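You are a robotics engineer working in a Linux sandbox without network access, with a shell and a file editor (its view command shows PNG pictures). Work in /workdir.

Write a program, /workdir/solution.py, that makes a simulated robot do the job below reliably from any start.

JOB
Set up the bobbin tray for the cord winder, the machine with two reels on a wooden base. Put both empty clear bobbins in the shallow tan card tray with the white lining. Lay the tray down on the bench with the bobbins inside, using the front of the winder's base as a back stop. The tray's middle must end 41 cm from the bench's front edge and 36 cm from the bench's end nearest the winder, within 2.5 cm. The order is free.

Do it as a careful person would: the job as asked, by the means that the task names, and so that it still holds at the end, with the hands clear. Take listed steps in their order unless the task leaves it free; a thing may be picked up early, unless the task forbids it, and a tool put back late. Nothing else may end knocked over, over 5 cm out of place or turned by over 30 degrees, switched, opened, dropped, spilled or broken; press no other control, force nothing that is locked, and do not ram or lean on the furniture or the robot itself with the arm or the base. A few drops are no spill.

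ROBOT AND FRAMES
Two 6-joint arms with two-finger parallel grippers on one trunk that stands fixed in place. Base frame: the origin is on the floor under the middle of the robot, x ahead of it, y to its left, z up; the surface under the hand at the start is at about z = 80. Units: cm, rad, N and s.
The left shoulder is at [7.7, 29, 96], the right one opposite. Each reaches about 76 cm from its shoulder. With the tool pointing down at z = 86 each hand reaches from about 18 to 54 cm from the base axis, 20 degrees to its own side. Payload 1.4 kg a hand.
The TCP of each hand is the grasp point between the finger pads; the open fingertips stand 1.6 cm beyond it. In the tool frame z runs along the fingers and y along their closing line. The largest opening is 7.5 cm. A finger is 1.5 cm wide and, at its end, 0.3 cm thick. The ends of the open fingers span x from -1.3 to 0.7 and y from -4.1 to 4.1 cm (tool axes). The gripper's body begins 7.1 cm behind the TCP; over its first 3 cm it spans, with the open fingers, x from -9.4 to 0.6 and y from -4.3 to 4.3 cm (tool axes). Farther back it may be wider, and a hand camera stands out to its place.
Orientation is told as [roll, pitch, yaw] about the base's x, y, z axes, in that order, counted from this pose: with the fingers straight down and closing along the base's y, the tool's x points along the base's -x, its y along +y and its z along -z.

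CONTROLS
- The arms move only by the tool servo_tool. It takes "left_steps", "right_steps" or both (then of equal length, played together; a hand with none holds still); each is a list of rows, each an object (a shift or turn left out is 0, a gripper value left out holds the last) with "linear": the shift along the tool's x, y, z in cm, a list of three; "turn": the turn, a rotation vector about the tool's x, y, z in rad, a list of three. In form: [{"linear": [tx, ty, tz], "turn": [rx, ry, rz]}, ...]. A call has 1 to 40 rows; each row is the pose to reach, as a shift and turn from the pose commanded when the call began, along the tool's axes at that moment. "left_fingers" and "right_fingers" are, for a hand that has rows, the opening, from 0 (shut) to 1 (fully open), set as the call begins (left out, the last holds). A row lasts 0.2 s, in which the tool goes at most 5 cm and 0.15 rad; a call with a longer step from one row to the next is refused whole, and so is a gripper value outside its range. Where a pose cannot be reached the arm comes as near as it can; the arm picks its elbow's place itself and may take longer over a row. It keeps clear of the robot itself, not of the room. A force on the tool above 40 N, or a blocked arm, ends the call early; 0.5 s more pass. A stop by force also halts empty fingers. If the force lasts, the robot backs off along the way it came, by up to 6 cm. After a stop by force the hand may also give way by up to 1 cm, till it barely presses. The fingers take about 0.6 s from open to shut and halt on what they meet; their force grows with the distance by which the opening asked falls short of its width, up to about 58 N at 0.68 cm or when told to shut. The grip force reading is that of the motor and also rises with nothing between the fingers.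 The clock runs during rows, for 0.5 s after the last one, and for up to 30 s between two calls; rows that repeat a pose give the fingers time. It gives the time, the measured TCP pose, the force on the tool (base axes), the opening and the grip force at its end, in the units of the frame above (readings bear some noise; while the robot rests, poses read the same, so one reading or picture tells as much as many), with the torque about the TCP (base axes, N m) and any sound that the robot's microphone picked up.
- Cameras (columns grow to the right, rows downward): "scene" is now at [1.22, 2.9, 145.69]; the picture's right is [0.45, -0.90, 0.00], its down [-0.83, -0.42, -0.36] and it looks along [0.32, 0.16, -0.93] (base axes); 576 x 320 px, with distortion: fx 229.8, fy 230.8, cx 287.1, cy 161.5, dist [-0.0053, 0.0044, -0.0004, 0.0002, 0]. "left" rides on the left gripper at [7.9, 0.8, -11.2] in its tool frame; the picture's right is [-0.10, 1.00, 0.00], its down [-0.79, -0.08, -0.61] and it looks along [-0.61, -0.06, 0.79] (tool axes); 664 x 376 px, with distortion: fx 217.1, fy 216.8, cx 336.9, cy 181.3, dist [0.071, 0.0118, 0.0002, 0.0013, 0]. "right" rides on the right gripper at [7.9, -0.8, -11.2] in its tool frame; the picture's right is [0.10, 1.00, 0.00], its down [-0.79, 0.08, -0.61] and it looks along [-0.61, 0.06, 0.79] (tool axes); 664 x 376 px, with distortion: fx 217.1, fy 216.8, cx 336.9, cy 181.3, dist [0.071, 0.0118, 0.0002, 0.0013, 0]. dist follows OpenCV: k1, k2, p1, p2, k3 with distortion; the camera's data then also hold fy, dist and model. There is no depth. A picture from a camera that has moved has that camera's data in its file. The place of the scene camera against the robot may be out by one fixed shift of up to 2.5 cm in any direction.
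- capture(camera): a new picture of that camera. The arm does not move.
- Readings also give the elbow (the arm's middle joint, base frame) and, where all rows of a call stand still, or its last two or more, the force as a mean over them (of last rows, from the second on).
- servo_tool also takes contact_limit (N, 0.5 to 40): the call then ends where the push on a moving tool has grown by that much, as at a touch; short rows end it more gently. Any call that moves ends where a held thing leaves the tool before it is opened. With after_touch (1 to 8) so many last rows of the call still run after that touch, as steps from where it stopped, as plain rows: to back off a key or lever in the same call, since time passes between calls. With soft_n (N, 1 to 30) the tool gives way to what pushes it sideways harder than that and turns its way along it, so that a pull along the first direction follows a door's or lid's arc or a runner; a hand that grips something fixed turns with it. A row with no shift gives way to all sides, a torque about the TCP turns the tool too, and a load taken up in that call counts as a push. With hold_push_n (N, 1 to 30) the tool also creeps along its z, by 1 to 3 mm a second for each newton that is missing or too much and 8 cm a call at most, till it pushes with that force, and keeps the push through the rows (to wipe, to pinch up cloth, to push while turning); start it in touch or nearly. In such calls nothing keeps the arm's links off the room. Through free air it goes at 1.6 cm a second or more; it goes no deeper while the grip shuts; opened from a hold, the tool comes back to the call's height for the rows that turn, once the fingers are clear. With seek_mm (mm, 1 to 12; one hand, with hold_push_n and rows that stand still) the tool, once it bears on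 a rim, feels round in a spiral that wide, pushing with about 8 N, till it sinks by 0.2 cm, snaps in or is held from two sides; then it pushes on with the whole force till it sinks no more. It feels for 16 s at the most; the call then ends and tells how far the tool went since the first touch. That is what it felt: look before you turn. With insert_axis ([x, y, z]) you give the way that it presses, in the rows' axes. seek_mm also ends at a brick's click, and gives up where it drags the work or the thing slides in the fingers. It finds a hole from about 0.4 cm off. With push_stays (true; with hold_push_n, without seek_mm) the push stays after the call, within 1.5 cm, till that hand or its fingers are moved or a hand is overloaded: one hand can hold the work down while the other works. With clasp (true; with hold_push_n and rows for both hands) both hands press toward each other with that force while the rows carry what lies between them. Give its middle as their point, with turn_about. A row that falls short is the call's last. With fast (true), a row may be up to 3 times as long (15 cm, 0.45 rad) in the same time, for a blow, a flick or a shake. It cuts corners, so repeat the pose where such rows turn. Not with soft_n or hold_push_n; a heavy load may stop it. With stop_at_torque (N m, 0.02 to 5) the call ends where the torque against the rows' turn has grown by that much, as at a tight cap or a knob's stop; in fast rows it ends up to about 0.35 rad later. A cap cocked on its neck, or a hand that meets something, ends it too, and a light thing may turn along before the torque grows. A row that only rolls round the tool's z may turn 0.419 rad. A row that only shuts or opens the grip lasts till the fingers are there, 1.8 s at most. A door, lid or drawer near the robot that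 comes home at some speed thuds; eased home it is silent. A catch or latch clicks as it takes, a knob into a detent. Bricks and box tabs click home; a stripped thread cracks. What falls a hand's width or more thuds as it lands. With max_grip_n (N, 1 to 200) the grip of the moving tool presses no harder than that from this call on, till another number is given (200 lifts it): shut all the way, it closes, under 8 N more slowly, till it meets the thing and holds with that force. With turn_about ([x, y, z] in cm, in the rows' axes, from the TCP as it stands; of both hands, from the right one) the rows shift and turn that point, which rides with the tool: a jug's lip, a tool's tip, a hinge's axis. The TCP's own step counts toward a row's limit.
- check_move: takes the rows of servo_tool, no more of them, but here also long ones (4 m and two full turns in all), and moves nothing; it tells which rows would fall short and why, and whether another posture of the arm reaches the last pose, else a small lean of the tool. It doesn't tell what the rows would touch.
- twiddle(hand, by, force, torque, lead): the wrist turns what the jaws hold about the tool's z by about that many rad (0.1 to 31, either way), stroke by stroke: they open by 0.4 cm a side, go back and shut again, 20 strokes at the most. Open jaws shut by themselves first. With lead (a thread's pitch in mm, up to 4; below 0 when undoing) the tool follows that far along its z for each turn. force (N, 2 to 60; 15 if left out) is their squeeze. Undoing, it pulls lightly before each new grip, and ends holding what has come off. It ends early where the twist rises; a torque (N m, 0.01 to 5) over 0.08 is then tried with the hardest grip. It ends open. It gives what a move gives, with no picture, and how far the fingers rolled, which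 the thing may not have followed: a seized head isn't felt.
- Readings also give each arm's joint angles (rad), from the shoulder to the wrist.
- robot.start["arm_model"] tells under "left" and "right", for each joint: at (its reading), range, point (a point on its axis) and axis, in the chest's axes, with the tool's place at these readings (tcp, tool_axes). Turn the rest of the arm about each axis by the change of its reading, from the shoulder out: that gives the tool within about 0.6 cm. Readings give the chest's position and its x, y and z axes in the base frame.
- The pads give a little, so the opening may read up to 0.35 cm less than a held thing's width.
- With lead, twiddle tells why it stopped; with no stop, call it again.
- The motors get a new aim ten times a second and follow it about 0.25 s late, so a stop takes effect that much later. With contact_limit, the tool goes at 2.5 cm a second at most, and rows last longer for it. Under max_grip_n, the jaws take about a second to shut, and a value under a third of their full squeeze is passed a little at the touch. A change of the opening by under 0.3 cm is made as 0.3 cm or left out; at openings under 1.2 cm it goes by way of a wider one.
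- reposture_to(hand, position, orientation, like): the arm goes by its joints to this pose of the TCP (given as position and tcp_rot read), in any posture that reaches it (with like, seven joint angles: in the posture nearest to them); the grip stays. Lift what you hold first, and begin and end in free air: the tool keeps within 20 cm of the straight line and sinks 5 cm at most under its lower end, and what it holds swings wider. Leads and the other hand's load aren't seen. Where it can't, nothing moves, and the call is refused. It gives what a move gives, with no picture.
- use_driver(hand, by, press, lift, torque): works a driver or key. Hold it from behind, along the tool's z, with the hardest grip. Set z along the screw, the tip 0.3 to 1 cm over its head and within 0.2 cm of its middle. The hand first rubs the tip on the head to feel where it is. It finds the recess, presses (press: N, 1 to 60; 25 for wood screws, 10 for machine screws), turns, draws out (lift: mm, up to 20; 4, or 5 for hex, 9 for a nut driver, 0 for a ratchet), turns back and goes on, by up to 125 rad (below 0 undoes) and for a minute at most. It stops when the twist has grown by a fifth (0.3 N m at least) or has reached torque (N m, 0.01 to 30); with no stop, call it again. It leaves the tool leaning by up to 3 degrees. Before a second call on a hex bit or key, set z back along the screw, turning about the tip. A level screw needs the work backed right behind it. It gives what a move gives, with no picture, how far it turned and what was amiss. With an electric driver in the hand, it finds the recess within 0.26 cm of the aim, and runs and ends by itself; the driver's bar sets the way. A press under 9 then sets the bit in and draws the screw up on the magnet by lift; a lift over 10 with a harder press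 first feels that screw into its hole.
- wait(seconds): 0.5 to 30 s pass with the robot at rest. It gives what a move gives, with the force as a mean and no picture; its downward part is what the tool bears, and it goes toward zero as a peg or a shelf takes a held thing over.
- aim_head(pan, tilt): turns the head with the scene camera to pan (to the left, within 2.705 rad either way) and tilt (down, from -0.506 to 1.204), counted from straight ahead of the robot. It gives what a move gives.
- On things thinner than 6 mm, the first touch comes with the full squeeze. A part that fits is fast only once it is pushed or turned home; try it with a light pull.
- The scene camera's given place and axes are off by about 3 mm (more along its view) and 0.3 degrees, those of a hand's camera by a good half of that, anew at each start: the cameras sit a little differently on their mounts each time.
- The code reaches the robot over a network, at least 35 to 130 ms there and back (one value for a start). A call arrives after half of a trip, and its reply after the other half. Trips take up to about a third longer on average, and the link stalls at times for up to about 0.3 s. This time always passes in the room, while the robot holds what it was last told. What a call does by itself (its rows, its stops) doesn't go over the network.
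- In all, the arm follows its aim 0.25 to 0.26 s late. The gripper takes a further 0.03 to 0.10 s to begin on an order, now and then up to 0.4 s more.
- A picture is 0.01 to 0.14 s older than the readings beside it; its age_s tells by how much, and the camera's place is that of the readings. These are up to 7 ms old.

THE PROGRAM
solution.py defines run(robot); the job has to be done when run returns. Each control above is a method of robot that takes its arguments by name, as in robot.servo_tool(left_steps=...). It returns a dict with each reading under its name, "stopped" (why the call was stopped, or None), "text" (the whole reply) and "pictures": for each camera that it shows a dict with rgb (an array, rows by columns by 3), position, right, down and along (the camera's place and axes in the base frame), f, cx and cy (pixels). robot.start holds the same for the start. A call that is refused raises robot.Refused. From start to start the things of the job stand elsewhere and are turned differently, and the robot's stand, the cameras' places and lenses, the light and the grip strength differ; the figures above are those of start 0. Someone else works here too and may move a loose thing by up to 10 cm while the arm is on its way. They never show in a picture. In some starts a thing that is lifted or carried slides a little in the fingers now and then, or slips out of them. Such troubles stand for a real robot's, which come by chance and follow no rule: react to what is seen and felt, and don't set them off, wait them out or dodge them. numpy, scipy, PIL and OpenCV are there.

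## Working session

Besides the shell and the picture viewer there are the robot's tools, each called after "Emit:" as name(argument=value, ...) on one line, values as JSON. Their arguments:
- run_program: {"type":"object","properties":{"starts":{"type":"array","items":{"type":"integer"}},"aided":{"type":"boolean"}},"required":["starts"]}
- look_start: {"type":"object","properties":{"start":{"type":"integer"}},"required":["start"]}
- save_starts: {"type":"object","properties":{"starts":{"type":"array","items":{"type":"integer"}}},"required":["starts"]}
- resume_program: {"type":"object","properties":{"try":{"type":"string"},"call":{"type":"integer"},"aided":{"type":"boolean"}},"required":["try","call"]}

Start 0 reads:
time_s: 0.0
left_position: [30.59, 13.15, 100.15]
left_tcp_rot: [-0.011, -0.002, -0.003]
left_contact_force: [0.5, -0.2, -0.1]
left_moment: [-0.02, -0.01, -0.02]
left_finger_gap: 7.5
left_finger_force: 0.0
left_joint angles: [0.522, 0.239, 0.0, 1.471, 1.424, 1.564, 0.518]
left_elbow: [13.22, 25.9, 121.61]
right_position: [25.05, -47.91, 99.71]
right_tcp_rot: [-0.01, 0.002, -0.004]
right_contact_force: [0.1, 1.3, -0.2]
right_moment: [-0.03, -0.02, -0.03]
right_finger_gap: 7.5
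right_finger_force: 0.0
right_joint angles: [-0.646, 0.084, 0.0, 1.672, 1.382, 1.581, -0.644]
right_elbow: [9.32, -32.51, 122.31]
chest position: [0.0, -0.01, 96.01]
chest axes: [[1.0, -0.0002, 0.0], [0.0002, 1.0, 0.0], [0.0, 0.0, 1.0]]
head pan, tilt: [0.463, 1.201]
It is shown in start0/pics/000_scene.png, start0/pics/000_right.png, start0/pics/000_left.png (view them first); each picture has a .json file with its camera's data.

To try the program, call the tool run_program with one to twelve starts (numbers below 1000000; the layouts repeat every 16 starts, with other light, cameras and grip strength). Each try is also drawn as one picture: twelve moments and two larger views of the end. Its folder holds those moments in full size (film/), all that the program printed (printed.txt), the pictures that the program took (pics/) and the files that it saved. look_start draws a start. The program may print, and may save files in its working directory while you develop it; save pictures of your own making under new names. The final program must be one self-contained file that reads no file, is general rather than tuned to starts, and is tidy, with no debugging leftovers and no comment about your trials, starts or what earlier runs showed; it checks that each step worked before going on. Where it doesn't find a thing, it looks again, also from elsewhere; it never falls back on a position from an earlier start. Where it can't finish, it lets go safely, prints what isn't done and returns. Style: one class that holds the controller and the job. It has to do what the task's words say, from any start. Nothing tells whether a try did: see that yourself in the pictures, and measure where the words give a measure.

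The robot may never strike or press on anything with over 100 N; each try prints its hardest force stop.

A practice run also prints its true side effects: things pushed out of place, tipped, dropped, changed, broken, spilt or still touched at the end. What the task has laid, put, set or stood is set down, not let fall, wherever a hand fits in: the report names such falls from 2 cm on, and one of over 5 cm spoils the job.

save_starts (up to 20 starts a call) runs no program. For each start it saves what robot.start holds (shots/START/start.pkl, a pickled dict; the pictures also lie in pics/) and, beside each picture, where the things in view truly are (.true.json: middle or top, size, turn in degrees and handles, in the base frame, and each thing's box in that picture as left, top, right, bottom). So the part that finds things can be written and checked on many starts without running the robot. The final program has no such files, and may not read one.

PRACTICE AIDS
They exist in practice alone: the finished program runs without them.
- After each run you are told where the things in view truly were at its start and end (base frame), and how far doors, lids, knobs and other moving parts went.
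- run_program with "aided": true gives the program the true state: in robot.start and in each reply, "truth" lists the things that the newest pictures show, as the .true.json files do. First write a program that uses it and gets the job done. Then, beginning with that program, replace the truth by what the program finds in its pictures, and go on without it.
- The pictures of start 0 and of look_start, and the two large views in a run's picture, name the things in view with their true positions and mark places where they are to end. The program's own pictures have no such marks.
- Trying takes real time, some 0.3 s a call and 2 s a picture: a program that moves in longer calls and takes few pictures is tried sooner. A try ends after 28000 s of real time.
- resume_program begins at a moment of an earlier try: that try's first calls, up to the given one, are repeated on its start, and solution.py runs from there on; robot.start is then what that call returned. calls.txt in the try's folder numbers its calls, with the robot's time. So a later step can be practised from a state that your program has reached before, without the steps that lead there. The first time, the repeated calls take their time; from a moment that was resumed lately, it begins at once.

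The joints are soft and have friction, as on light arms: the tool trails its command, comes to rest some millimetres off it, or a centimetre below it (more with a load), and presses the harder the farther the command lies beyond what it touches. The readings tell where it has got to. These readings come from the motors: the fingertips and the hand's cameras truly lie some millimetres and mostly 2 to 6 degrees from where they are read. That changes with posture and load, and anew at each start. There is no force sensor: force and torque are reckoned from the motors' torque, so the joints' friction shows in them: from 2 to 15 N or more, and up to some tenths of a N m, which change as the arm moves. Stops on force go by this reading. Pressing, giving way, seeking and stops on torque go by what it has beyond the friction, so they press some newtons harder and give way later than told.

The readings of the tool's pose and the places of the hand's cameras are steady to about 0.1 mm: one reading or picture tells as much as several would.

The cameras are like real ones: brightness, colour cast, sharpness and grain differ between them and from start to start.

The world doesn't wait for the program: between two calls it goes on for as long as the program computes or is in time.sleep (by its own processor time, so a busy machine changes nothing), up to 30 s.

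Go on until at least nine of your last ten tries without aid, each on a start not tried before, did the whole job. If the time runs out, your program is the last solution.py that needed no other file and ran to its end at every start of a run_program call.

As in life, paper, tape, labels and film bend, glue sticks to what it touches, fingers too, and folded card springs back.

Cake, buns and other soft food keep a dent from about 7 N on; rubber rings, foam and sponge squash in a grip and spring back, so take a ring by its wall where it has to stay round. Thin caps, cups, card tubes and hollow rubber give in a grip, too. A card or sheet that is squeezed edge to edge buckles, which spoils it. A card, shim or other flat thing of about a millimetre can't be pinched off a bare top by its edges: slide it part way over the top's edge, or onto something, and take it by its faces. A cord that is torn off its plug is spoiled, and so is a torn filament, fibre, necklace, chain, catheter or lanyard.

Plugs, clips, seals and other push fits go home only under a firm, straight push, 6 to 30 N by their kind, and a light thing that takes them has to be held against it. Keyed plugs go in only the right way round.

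```bash
cd /workdir; ls -laR . | head -50; cat start0/pics/*.json; nproc; free -g; python3 -c "import cv2, scipy, numpy; print(cv2.__version__, scipy.__version__, numpy.__version__)"; python3 --version
```

```text
.:
total 16
drwxr-xr-x  4 agent agent 4096 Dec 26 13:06 .
drwxr-xr-x 22 root  root  4096 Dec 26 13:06 ..
drwxr-xr-x  2 agent agent 4096 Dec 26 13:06 pics
drwxr-xr-x  3 agent agent 4096 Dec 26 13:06 start0

./pics:
total 8
drwxr-xr-x 2 agent agent 4096 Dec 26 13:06 .
drwxr-xr-x 4 agent agent 4096 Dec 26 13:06 ..

./start0:
total 12
drwxr-xr-x 3 agent agent 4096 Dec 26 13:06 .
drwxr-xr-x 4 agent agent 4096 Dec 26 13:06 ..
drwxr-xr-x 2 agent agent 4096 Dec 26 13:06 pics

./start0/pics:
total 912
drwxr-xr-x 2 agent agent   4096 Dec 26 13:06 .
drwxr-xr-x 3 agent agent   4096 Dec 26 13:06 ..
-rw-r--r-- 1 agent agent    273 Jan  1  1970 000_left.json
-rw-r--r-- 1 agent agent 306013 Jan  1  1970 000_left.png
-rw-r--r-- 1 agent agent    271 Jan  1  1970 000_right.json
-rw-r--r-- 1 agent agent 302188 Jan  1  1970 000_right.png
-rw-r--r-- 1 agent agent    271 Jan  1  1970 000_scene.json
-rw-r--r-- 1 agent agent 299466 Jan  1  1970 000_scene.png
{"position": [22.66, 14.11, 111.3], "right": [0.0981, 0.9951, -0.0076], "down": [0.7858, -0.0729, 0.6142], "along": [0.6107, -0.0662, -0.7891], "f": 217.1, "cx": 336.9, "cy": 181.3, "fy": 216.8, "dist": [0.071, 0.0118, 0.0002, 0.0013, 0], "model": "radial", "age_s": 0.017}{"position": [17.22, -48.62, 111.0], "right": [-0.0974, 0.9952, -0.0089], "down": [0.788, 0.0827, 0.6102], "along": [0.608, 0.0524, -0.7922], "f": 217.1, "cx": 336.9, "cy": 181.3, "fy": 216.8, "dist": [0.071, 0.0118, 0.0002, 0.0013, 0], "model": "radial", "age_s": 0.028}{"position": [1.22, 2.9, 145.69], "right": [0.4458, -0.8951, 0.0], "down": [-0.8343, -0.4155,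 -0.3624], "along": [0.3244, 0.1615, -0.932], "f": 229.8, "cx": 287.1, "cy": 161.5, "fy": 230.8, "dist": [-0.0053, 0.0044, -0.0004, 0.0002, 0], "model": "radial", "age_s": 0.022}2
               total        used        free      shared  buff/cache   available
Mem:               3           0           3           0           0           3
Swap:              0           0           0
4.12.0 1.16.1 2.3.5
Python 3.13.15
```

View /workdir/start0/pics/000_scene.png

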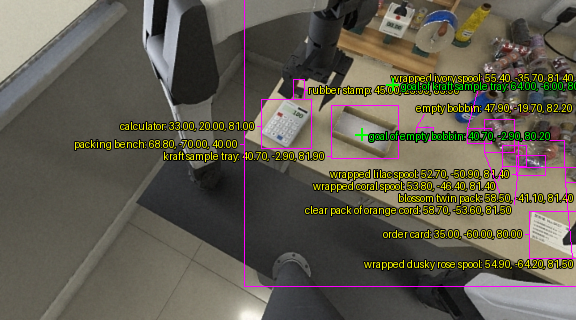

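View /workdir/start0/pics/000_right.png

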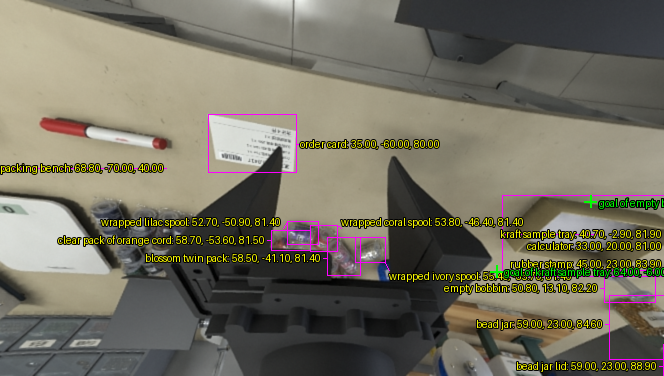

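View /workdir/start0/pics/000_left.png

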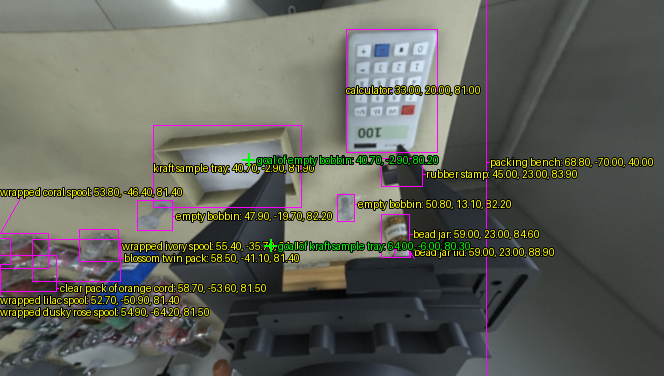

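Emit:
save_starts(starts=[0,1,2,3,4,5,6,7,8,9,10,11,12,13,14,15])

```text
shots/0: start.pkl, pics/000_scene.true.json, pics/000_right.true.json, pics/000_left.true.json
shots/1: start.pkl, pics/000_scene.true.json, pics/000_right.true.json, pics/000_left.true.json
shots/2: start.pkl, pics/000_scene.true.json, pics/000_right.true.json, pics/000_left.true.json
shots/3: start.pkl, pics/000_scene.true.json, pics/000_right.true.json, pics/000_left.true.json
shots/4: start.pkl, pics/000_scene.true.json, pics/000_right.true.json, pics/000_left.true.json
shots/5: start.pkl, pics/000_scene.true.json, pics/000_right.true.json, pics/000_left.true.json
shots/6: start.pkl, pics/000_scene.true.json, pics/000_right.true.json, pics/000_left.true.json
shots/7: start.pkl, pics/000_scene.true.json, pics/000_right.true.json, pics/000_left.true.json
shots/8: start.pkl, pics/000_scene.true.json, pics/000_right.true.json, pics/000_left.true.json
shots/9: start.pkl, pics/000_scene.true.json, pics/000_right.true.json, pics/000_left.true.json
shots/10: start.pkl, pics/000_scene.true.json, pics/000_right.true.json, pics/000_left.true.json
shots/11: start.pkl, pics/000_scene.true.json, pics/000_right.true.json, pics/000_left.true.json
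shots/12: start.pkl, pics/000_scene.true.json, pics/000_right.true.json, pics/000_left.true.json
shots/13: start.pkl, pics/000_scene.true.json, pics/000_right.true.json, pics/000_left.true.json
shots/14: start.pkl, pics/000_scene.true.json, pics/000_right.true.json, pics/000_left.true.json
shots/15: start.pkl, pics/000_scene.true.json, pics/000_right.true.json, pics/000_left.true.json
```

```bash
cd /workdir; ls -R shots/0; cat shots/0/pics/000_scene.true.json; echo; python3 -c "
import pickle
d=pickle.load(open('shots/0/start.pkl','rb'))
for k,v in d.items():
    if k=='pictures':
        for c,p in v.items(): print(c,{a:(b if a!='rgb' else b.shape) for a,b in p.items()})
    else: print(k,':',v)
"
```

```text
shots/0:
pics
start.pkl

shots/0/pics:
000_left.json
000_left.png
000_left.true.json
000_right.json
000_right.png
000_right.true.json
000_scene.json
000_scene.png
000_scene.true.json
{"time_s": 0.0, "things": [{"name": "empty bobbin", "centre": [47.9, -19.7, 82.2], "size": [2.9, 2.9, 4.4], "yaw": -68.0, "tilt": 0, "foot_top_z": [80.0, 84.4], "box": [416, 127, 433, 140]}, {"name": "kraft sample tray", "top": [40.7, -2.9, 80.2], "size": [16.7, 10.0], "yaw": -90.0}, {"name": "empty bobbin", "centre": [50.8, 13.1, 82.2], "size": [2.9, 2.9, 4.4], "yaw": 38.0, "tilt": 0, "foot_top_z": [80.0, 84.4]}, {"name": "kraft sample tray", "centre": [40.7, -2.9, 81.9], "size": [17.3, 10.5, 3.8], "yaw": -90.0, "tilt": 0, "foot_top_z": [80.0, 83.7], "box": [331, 105, 398, 158]}, {"name": "packing bench", "centre": [68.8, -70.0, 40.0], "size": [200.0, 91.6, 80.0], "yaw": -90.0, "tilt": 0, "foot_top_z": [0.0, 80.0], "box": [244, -3, 581, 286]}, {"name": "calculator", "centre": [33.0, 20.0, 81.0], "size": [10.0, 14.5, 2.0], "yaw": -96.0, "tilt": 0, "foot_top_z": [80.0, 82.0], "box":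 [261, 99, 311, 148]}, {"name": "rubber stamp", "centre": [45.0, 23.0, 83.9], "size": [6.2, 3.0, 7.8], "yaw": -82.0, "tilt": 0, "foot_top_z": [80.0, 87.8], "handles": [[45.0, 23.0, 86.0]], "box": [293, 79, 304, 99]}, {"name": "order card", "centre": [35.0, -60.0, 80.0], "size": [12.7, 7.6, 0.0], "yaw": -90.0, "tilt": 0, "foot_top_z": [80.0, 80.0], "box": [529, 211, 580, 258]}, {"name": "bead jar lid", "centre": [59.0, 23.0, 88.9], "size": [5.1, 5.1, 1.5], "yaw": -80.0, "tilt": 0, "foot_top_z": [88.1, 89.6]}, {"name": "wrapped lilac spool", "centre": [52.7, -50.9, 81.4], "size": [2.9, 2.9, 4.4], "yaw": 174.0, "tilt": 90, "foot_top_z": [80.0, 82.9], "box": [516, 155, 545, 175]}, {"name": "bead jar", "centre": [59.0, 23.0, 84.6], "size": [6.0, 6.0, 9.3], "yaw": -80.0, "tilt": 0, "foot_top_z": [80.0, 89.3]}, {"name": "wrapped coral spool", "centre": [53.8, -46.4, 81.4], "size": [2.9, 2.9, 4.4], "yaw": 72.0, "tilt": 90, "foot_top_z": [80.0, 82.9], "box": [502, 145, 526, 166]}, {"name": "wrapped ivory spool", "centre": [55.4, -35.7, 81.4], "size": [2.9, 2.9, 4.4], "yaw": 46.0, "tilt": 90, "foot_top_z": [80.0, 82.9], "box": [467, 128, 491, 143]}, {"name": "blossom twin pack", "centre": [58.5, -41.1, 81.4], "size": [2.9, 2.9, 8.9], "yaw": -52.0, "tilt": 90, "foot_top_z": [80.0, 82.9], "box": [484, 119, 514, 152]}, {"name": "wrapped dusky rose spool", "centre": [54.9, -64.2, 81.5], "size": [3.8, 3.0, 5.6], "yaw": -17.0, "tilt": 90, "foot_top_z": [79.8, 83.2], "box": [565, 167, 579, 182]}, {"name": "clear pack of orange cord", "centre": [58.7, -53.6, 81.5], "size": [13.9, 9.2, 3.1], "yaw": -90.0, "tilt": 0, "foot_top_z": [80.0, 83.1], "box": [518, 140, 564, 167]}]}
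stopped : None
text : time_s: 0.0
left_position: [30.59, 13.15, 100.15]
left_tcp_rot: [-0.011, -0.002, -0.003]
left_contact_force: [0.5, -0.2, -0.1]
left_moment: [-0.02, -0.01, -0.02]
left_finger_gap: 7.5
left_finger_force: 0.0
left_joint angles: [0.522, 0.239, 0.0, 1.471, 1.424, 1.564, 0.518]
left_elbow: [13.22, 25.9, 121.61]
right_position: [25.05, -47.91, 99.71]
right_tcp_rot: [-0.01, 0.002, -0.004]
right_contact_force: [0.1, 1.3, -0.2]
right_moment: [-0.03, -0.02, -0.03]
right_finger_gap: 7.5
right_finger_force: 0.0
right_joint angles: [-0.646, 0.084, 0.0, 1.672, 1.382, 1.581, -0.644]
right_elbow: [9.32, -32.51, 122.31]
chest position: [0.0, -0.01, 96.01]
chest axes: [[1.0, -0.0002, 0.0], [0.0002, 1.0, 0.0], [0.0, 0.0, 1.0]]
head pan, tilt: [0.463, 1.201]
time_s : 0.0
left_position : [30.59, 13.15, 100.15]
left_tcp_rot : [-0.011, -0.002, -0.003]
left_contact_force : [0.5, -0.2, -0.1]
left_moment : [-0.02, -0.01, -0.02]
left_finger_gap : 7.5
left_finger_force : 0.0
left_joint angles : [0.522, 0.239, 0.0, 1.471, 1.424, 1.564, 0.518]
left_elbow : [13.22, 25.9, 121.61]
right_position : [25.05, -47.91, 99.71]
right_tcp_rot : [-0.01, 0.002, -0.004]
right_contact_force : [0.1, 1.3, -0.2]
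right_moment : [-0.03, -0.02, -0.03]
right_finger_gap : 7.5
right_finger_force : 0.0
right_joint angles : [-0.646, 0.084, 0.0, 1.672, 1.382, 1.581, -0.644]
right_elbow : [9.32, -32.51, 122.31]
chest position : [0.0, -0.01, 96.01]
chest axes : [[1.0, -0.0002, 0.0], [0.0002, 1.0, 0.0], [0.0, 0.0, 1.0]]
head pan, tilt : [0.463, 1.201]
scene {'position': array([  1.22,   2.9 , 145.69]), 'right': array([ 0.4458, -0.8951,  0.    ]), 'down': array([-0.8343, -0.4155, -0.3624]), 'along': array([ 0.3244,  0.1615, -0.932 ]), 'f': 229.8, 'cx': 287.1, 'cy': 161.5, 'fy': 230.8, 'dist': array([-0.0053,  0.0044, -0.0004,  0.0002,  0.    ]), 'model': 'radial', 'age_s': 0.022, 'rgb': (320, 576, 3)}
right {'position': array([ 17.22, -48.62, 111.  ]), 'right': array([-0.0974,  0.9952, -0.0089]), 'down': array([0.788 , 0.0827, 0.6102]), 'along': array([ 0.608 ,  0.0524, -0.7922]), 'f': 217.1, 'cx': 336.9, 'cy': 181.3, 'fy': 216.8, 'dist': array([0.071 , 0.0118, 0.0002, 0.0013, 0.    ]), 'model': 'radial', 'age_s': 0.028, 'rgb': (376, 664, 3)}
left {'position': array([ 22.66,  14.11, 111.3 ]), 'right': array([ 0.0981,  0.9951, -0.0076]), 'down': array([ 0.7858, -0.0729,  0.6142]), 'along': array([ 0.6107, -0.0662, -0.7891]), 'f': 217.1, 'cx': 336.9, 'cy': 181.3, 'fy': 216.8, 'dist': array([0.071 , 0.0118, 0.0002, 0.0013, 0.    ]), 'model': 'radial', 'age_s': 0.017, 'rgb': (376, 664, 3)}
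arm_model : {'left': {'at': [0.52255, 0.23946, 0.0, 1.47061, 1.42471, 1.56347, 0.51906], 'range': [[-2.58309, 3.01942], [-1.53589, 2.05949], [0.0, 0.0], [0.03491, 3.05433], [-1.53589, 1.53589], [0.03491, 3.10669], [-2.05949, 2.05949]], 'point': [[6.0, 30.0, -4.09], [7.73, 29.0, 0.0], [7.73, 29.0, 0.0], [13.16, 25.88, 25.65], [34.9, 13.35, 28.19], [38.37, 11.36, 20.82], [34.96, 13.29, 17.26]], 'axis': [[0.0, 0.0, -1.0], [0.4991, 0.8665, 0.0], [0.0, 0.0, 0.0], [0.4991, 0.8665, 0.0], [0.4991, 0.8665, 0.0], [0.8665, -0.4991, 0.0069], [-0.0023, 0.0097, 1.0]], 'slides': [False, False, False, False, False, False, False], 'tcp': [30.59, 13.18, 4.15], 'tool_axes': [[-1.0, 0.0035, -0.0023], [0.0036, 0.9999, -0.0097], [0.0023, -0.0097, -1.0]]}, 'right': {'at': [-0.64647, 0.08308, 0.0, 1.67115, 1.3816, 1.5804, -0.6435], 'range': [[-2.58309, 3.01942], [-1.53589, 2.05949], [0.0, 0.0], [0.03491, 3.05433], [-1.53589, 1.53589], [0.03491, 3.10669], [-2.05949, 2.05949]], 'point': [[6.0, -30.0, -4.09], [7.6, -31.2, 0.0], [7.6, -31.2, 0.0], [9.35, -32.52, 26.31], [29.45, -47.69, 27.74], [32.63, -50.1, 20.36], [29.48, -47.76, 16.81]], 'axis': [[0.0, 0.0, 1.0], [0.6024, 0.7982, 0.0], [0.0, 0.0, 0.0], [0.6024, 0.7982, 0.0], [0.6024, 0.7982, 0.0], [-0.7982, 0.6024, -0.0056], [-0.0014, -0.0111, -0.9999]], 'slides': [False, False, False, False, False, False, False], 'tcp': [25.06, -47.89, 3.71], 'tool_axes': [[-1.0, 0.003, 0.0013], [0.003, 0.9999, -0.0111], [-0.0014, -0.0111, -0.9999]]}}
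```

```bash
cd /workdir; mkdir -p v; python3 -c "
import pickle,cv2,numpy as np,json
for c in ['scene','left','right']:
    ims=[]
    for s in range(16):
        d=pickle.load(open(f'shots/{s}/start.pkl','rb'))
        im=d['pictures'][c]['rgb'][:,:,::-1].copy()
        cv2.putText(im,str(s),(5,20),0,0.7,(0,0,255),2)
        ims.append(im)
    for k in range(2):
        cv2.imwrite(f'v/{c}_{k}.png',np.vstack([np.hstack(ims[8*k+2*i:8*k+2*i+2]) for i in range(4)]))
d=pickle.load(open('shots/0/start.pkl','rb'))
cv2.imwrite('v/s0.png',cv2.resize(d['pictures']['scene']['rgb'][:,:,::-1],None,fx=3,fy=3,interpolation=cv2.INTER_CUBIC))
cv2.imwrite('v/l0.png',cv2.resize(d['pictures']['left']['rgb'][:,:,::-1],None,fx=2.5,fy=2.5,interpolation=cv2.INTER_CUBIC))
for s in range(16):
    d=pickle.load(open(f'shots/{s}/start.pkl','rb'))
    print('---',s,d['left_position'],d['right_position'],d['head pan, tilt'],d['chest position'], d['pictures']['scene']['position'])
    seen=set()
    for c in ['scene','left','right']:
        for t in json.load(open(f'shots/{s}/pics/000_{c}.true.json'))['things']:
            key=(t['name'],tuple(t.get('centre',t.get('top'))))
            if key in seen or 'centre' not in t: continue
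            seen.add(key)
            if any(w in t['name'] for w in ['bobbin','tray','bench','winder','calc','stamp','jar']): print('  ',t['name'],t['centre'],t['size'],t['yaw'],t['tilt'])
"
```

```text
--- 0 [30.59, 13.15, 100.15] [25.05, -47.91, 99.71] [0.463, 1.201] [0.0, -0.01, 96.01] [  1.22   2.9  145.69]
   empty bobbin [47.9, -19.7, 82.2] [2.9, 2.9, 4.4] -68.0 0
   empty bobbin [50.8, 13.1, 82.2] [2.9, 2.9, 4.4] 38.0 0
   kraft sample tray [40.7, -2.9, 81.9] [17.3, 10.5, 3.8] -90.0 0
   packing bench [68.8, -70.0, 40.0] [200.0, 91.6, 80.0] -90.0 0
   calculator [33.0, 20.0, 81.0] [10.0, 14.5, 2.0] -96.0 0
   rubber stamp [45.0, 23.0, 83.9] [6.2, 3.0, 7.8] -82.0 0
   bead jar lid [59.0, 23.0, 88.9] [5.1, 5.1, 1.5] -80.0 0
   bead jar [59.0, 23.0, 84.6] [6.0, 6.0, 9.3] -80.0 0
--- 1 [25.92, 8.46, 99.99] [28.24, -17.67, 100.07] [-0.141, 1.15] [0.0, -0.0, 96.0] [  2.31  -0.99 146.03]
   empty bobbin [46.4, -17.4, 82.2] [2.9, 2.9, 4.4] -112.0 0
   empty bobbin [45.2, 8.1, 82.2] [2.9, 2.9, 4.4] 1.0 0
   kraft sample tray [37.0, 0.1, 81.9] [17.3, 10.5, 3.8] -90.0 0
   packing bench [68.8, -70.0, 40.0] [200.0, 91.6, 80.0] -90.0 0
   calculator [33.0, 20.0, 81.0] [10.0, 14.5, 2.0] -96.0 0
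   rubber stamp [45.0, 23.0, 83.9] [6.2, 3.0, 7.8] -82.0 0
   bead jar lid [59.0, 23.0, 88.9] [5.1, 5.1, 1.5] -80.0 0
   bead jar [59.0, 23.0, 84.6] [6.0, 6.0, 9.3] -80.0 0
--- 2 [30.61, 12.97, 100.14] [26.35, -46.46, 100.3] [0.218, 1.054] [0.01, 0.0, 96.0] [  3.07   1.7  146.74]
   empty bobbin [50.6, -16.3, 82.2] [2.9, 2.9, 4.4] 1.0 0
   empty bobbin [49.1, 20.6, 82.2] [2.9, 2.9, 4.4] 74.0 0
   kraft sample tray [42.3, -4.2, 81.9] [17.3, 10.5, 3.8] -90.0 0
   packing bench [73.8, -60.0, 40.0] [200.0, 91.6, 80.0] -90.0 0
   calculator [38.0, 30.0, 81.0] [10.0, 14.5, 2.0] -96.0 0
   rubber stamp [50.0, 33.0, 83.9] [6.2, 3.0, 7.8] -82.0 0
   bead jar lid [64.0, 33.0, 88.9] [5.1, 5.1, 1.5] -80.0 0
   bead jar [64.0, 33.0, 84.6] [6.0, 6.0, 9.3] -80.0 0
--- 3 [26.42, 6.22, 100.17] [23.62, -49.08, 99.85] [0.068, 1.134] [-0.01, -0.02, 96.01] [  2.51   0.48 146.13]
   empty bobbin [45.9, -25.5, 82.2] [2.9, 2.9, 4.4] 87.0 0
   kraft sample tray [37.6, -12.9, 81.9] [17.3, 10.5, 3.8] -90.0 0
   packing bench [68.8, -65.0, 40.0] [200.0, 91.6, 80.0] -90.0 0
   calculator [33.0, 25.0, 81.0] [10.0, 14.5, 2.0] -96.0 0
   rubber stamp [45.0, 28.0, 83.9] [6.2, 3.0, 7.8] -82.0 0
   bead jar [59.0, 28.0, 84.6] [6.0, 6.0, 9.3] -80.0 0
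--- 4 [25.55, 9.24, 100.12] [23.98, -49.42, 99.98] [-0.185, 1.126] [0.01, -0.01, 96.0] [  2.48  -1.32 146.19]
   empty bobbin [44.3, -25.5, 82.2] [2.9, 2.9, 4.4] 85.0 0
   empty bobbin [43.0, 13.5, 82.2] [2.9, 2.9, 4.4] -38.0 0
   kraft sample tray [38.7, -6.6, 81.9] [17.3, 10.5, 3.8] -90.0 0
   packing bench [63.8, -70.0, 40.0] [200.0, 91.6, 80.0] -90.0 0
   calculator [28.0, 20.0, 81.0] [10.0, 14.5, 2.0] -96.0 0
   rubber stamp [40.0, 23.0, 83.9] [6.2, 3.0, 7.8] -82.0 0
   bead jar lid [54.0, 23.0, 88.9] [5.1, 5.1, 1.5] -80.0 0
   bead jar [54.0, 23.0, 84.6] [6.0, 6.0, 9.3] -80.0 0
--- 5 [26.61, 6.41, 100.11] [31.54, -23.63, 102.23] [0.178, 0.906] [0.01, 0.0, 96.01] [  4.32   1.6  147.99]
   empty bobbin [40.3, -30.5, 82.2] [2.9, 2.9, 4.4] -68.0 0
   empty bobbin [43.8, 13.4, 82.2] [2.9, 2.9, 4.4] 166.0 0
   kraft sample tray [37.8, -12.2, 81.9] [17.3, 10.5, 3.8] -90.0 0
   packing bench [68.8, -70.0, 40.0] [200.0, 91.6, 80.0] -90.0 0
   calculator [33.0, 20.0, 81.0] [10.0, 14.5, 2.0] -96.0 0
   rubber stamp [45.0, 23.0, 83.9] [6.2, 3.0, 7.8] -82.0 0
   bead jar lid [59.0, 23.0, 88.9] [5.1, 5.1, 1.5] -80.0 0
   bead jar [59.0, 23.0, 84.6] [6.0, 6.0, 9.3] -80.0 0
--- 6 [27.28, 2.06, 100.16] [21.98, -50.9, 100.0] [0.159, 1.187] [-0.01, -0.0, 96.01] [  1.95   1.05 145.78]
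   empty bobbin [44.5, -27.4, 82.2] [2.9, 2.9, 4.4] 108.0 0
   empty bobbin [47.0, -0.6, 82.2] [2.9, 2.9, 4.4] -28.0 0
   kraft sample tray [35.2, -9.7, 81.9] [17.3, 10.5, 3.8] -90.0 0
   packing bench [63.8, -70.0, 40.0] [200.0, 91.6, 80.0] -90.0 0
   calculator [28.0, 20.0, 81.0] [10.0, 14.5, 2.0] -96.0 0
   rubber stamp [40.0, 23.0, 83.9] [6.2, 3.0, 7.8] -82.0 0
   bead jar lid [54.0, 23.0, 88.9] [5.1, 5.1, 1.5] -80.0 0
   bead jar [54.0, 23.0, 84.6] [6.0, 6.0, 9.3] -80.0 0
--- 7 [29.0, 16.51, 99.98] [27.4, -45.09, 99.92] [0.529, 0.976] [0.01, -0.01, 96.02] [  2.75   4.29 147.37]
   empty bobbin [50.1, -10.7, 82.2] [2.9, 2.9, 4.4] -5.0 0
   empty bobbin [47.6, 17.3, 82.2] [2.9, 2.9, 4.4] -177.0 0
   kraft sample tray [42.7, 2.6, 81.9] [17.3, 10.5, 3.8] -90.0 0
   packing bench [73.8, -60.0, 40.0] [200.0, 91.6, 80.0] -90.0 0
   calculator [38.0, 30.0, 81.0] [10.0, 14.5, 2.0] -96.0 0
   rubber stamp [50.0, 33.0, 83.9] [6.2, 3.0, 7.8] -82.0 0
   bead jar lid [64.0, 33.0, 88.9] [5.1, 5.1, 1.5] -80.0 0
   bead jar [64.0, 33.0, 84.6] [6.0, 6.0, 9.3] -80.0 0
--- 8 [24.61, 11.56, 103.27] [30.0, -14.66, 102.42] [0.386, 1.201] [0.01, 0.01, 96.0] [  1.42   2.45 145.68]
   empty bobbin [42.8, -18.7, 82.2] [2.9, 2.9, 4.4] 113.0 0
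   empty bobbin [40.9, 15.4, 82.2] [2.9, 2.9, 4.4] 42.0 0
   kraft sample tray [35.2, -0.3, 81.9] [17.3, 10.5, 3.8] -90.0 0
   packing bench [63.8, -70.0, 40.0] [200.0, 91.6, 80.0] -90.0 0
   calculator [28.0, 20.0, 81.0] [10.0, 14.5, 2.0] -96.0 0
   rubber stamp [40.0, 23.0, 83.9] [6.2, 3.0, 7.8] -82.0 0
   bead jar lid [54.0, 23.0, 88.9] [5.1, 5.1, 1.5] -80.0 0
   bead jar [54.0, 23.0, 84.6] [6.0, 6.0, 9.3] -80.0 0Traceback (most recent call last):
  File "<string>", line 24, in <module>
    if any(w in t['name'] for w in ['bobbin','tray','bench','winder','calc','stamp','jar']): print('  ',t['name'],t['centre'],t['size'],t['yaw'],t['tilt'])
                                                                                                                              ~^^^^^^^^
KeyError: 'size'
```

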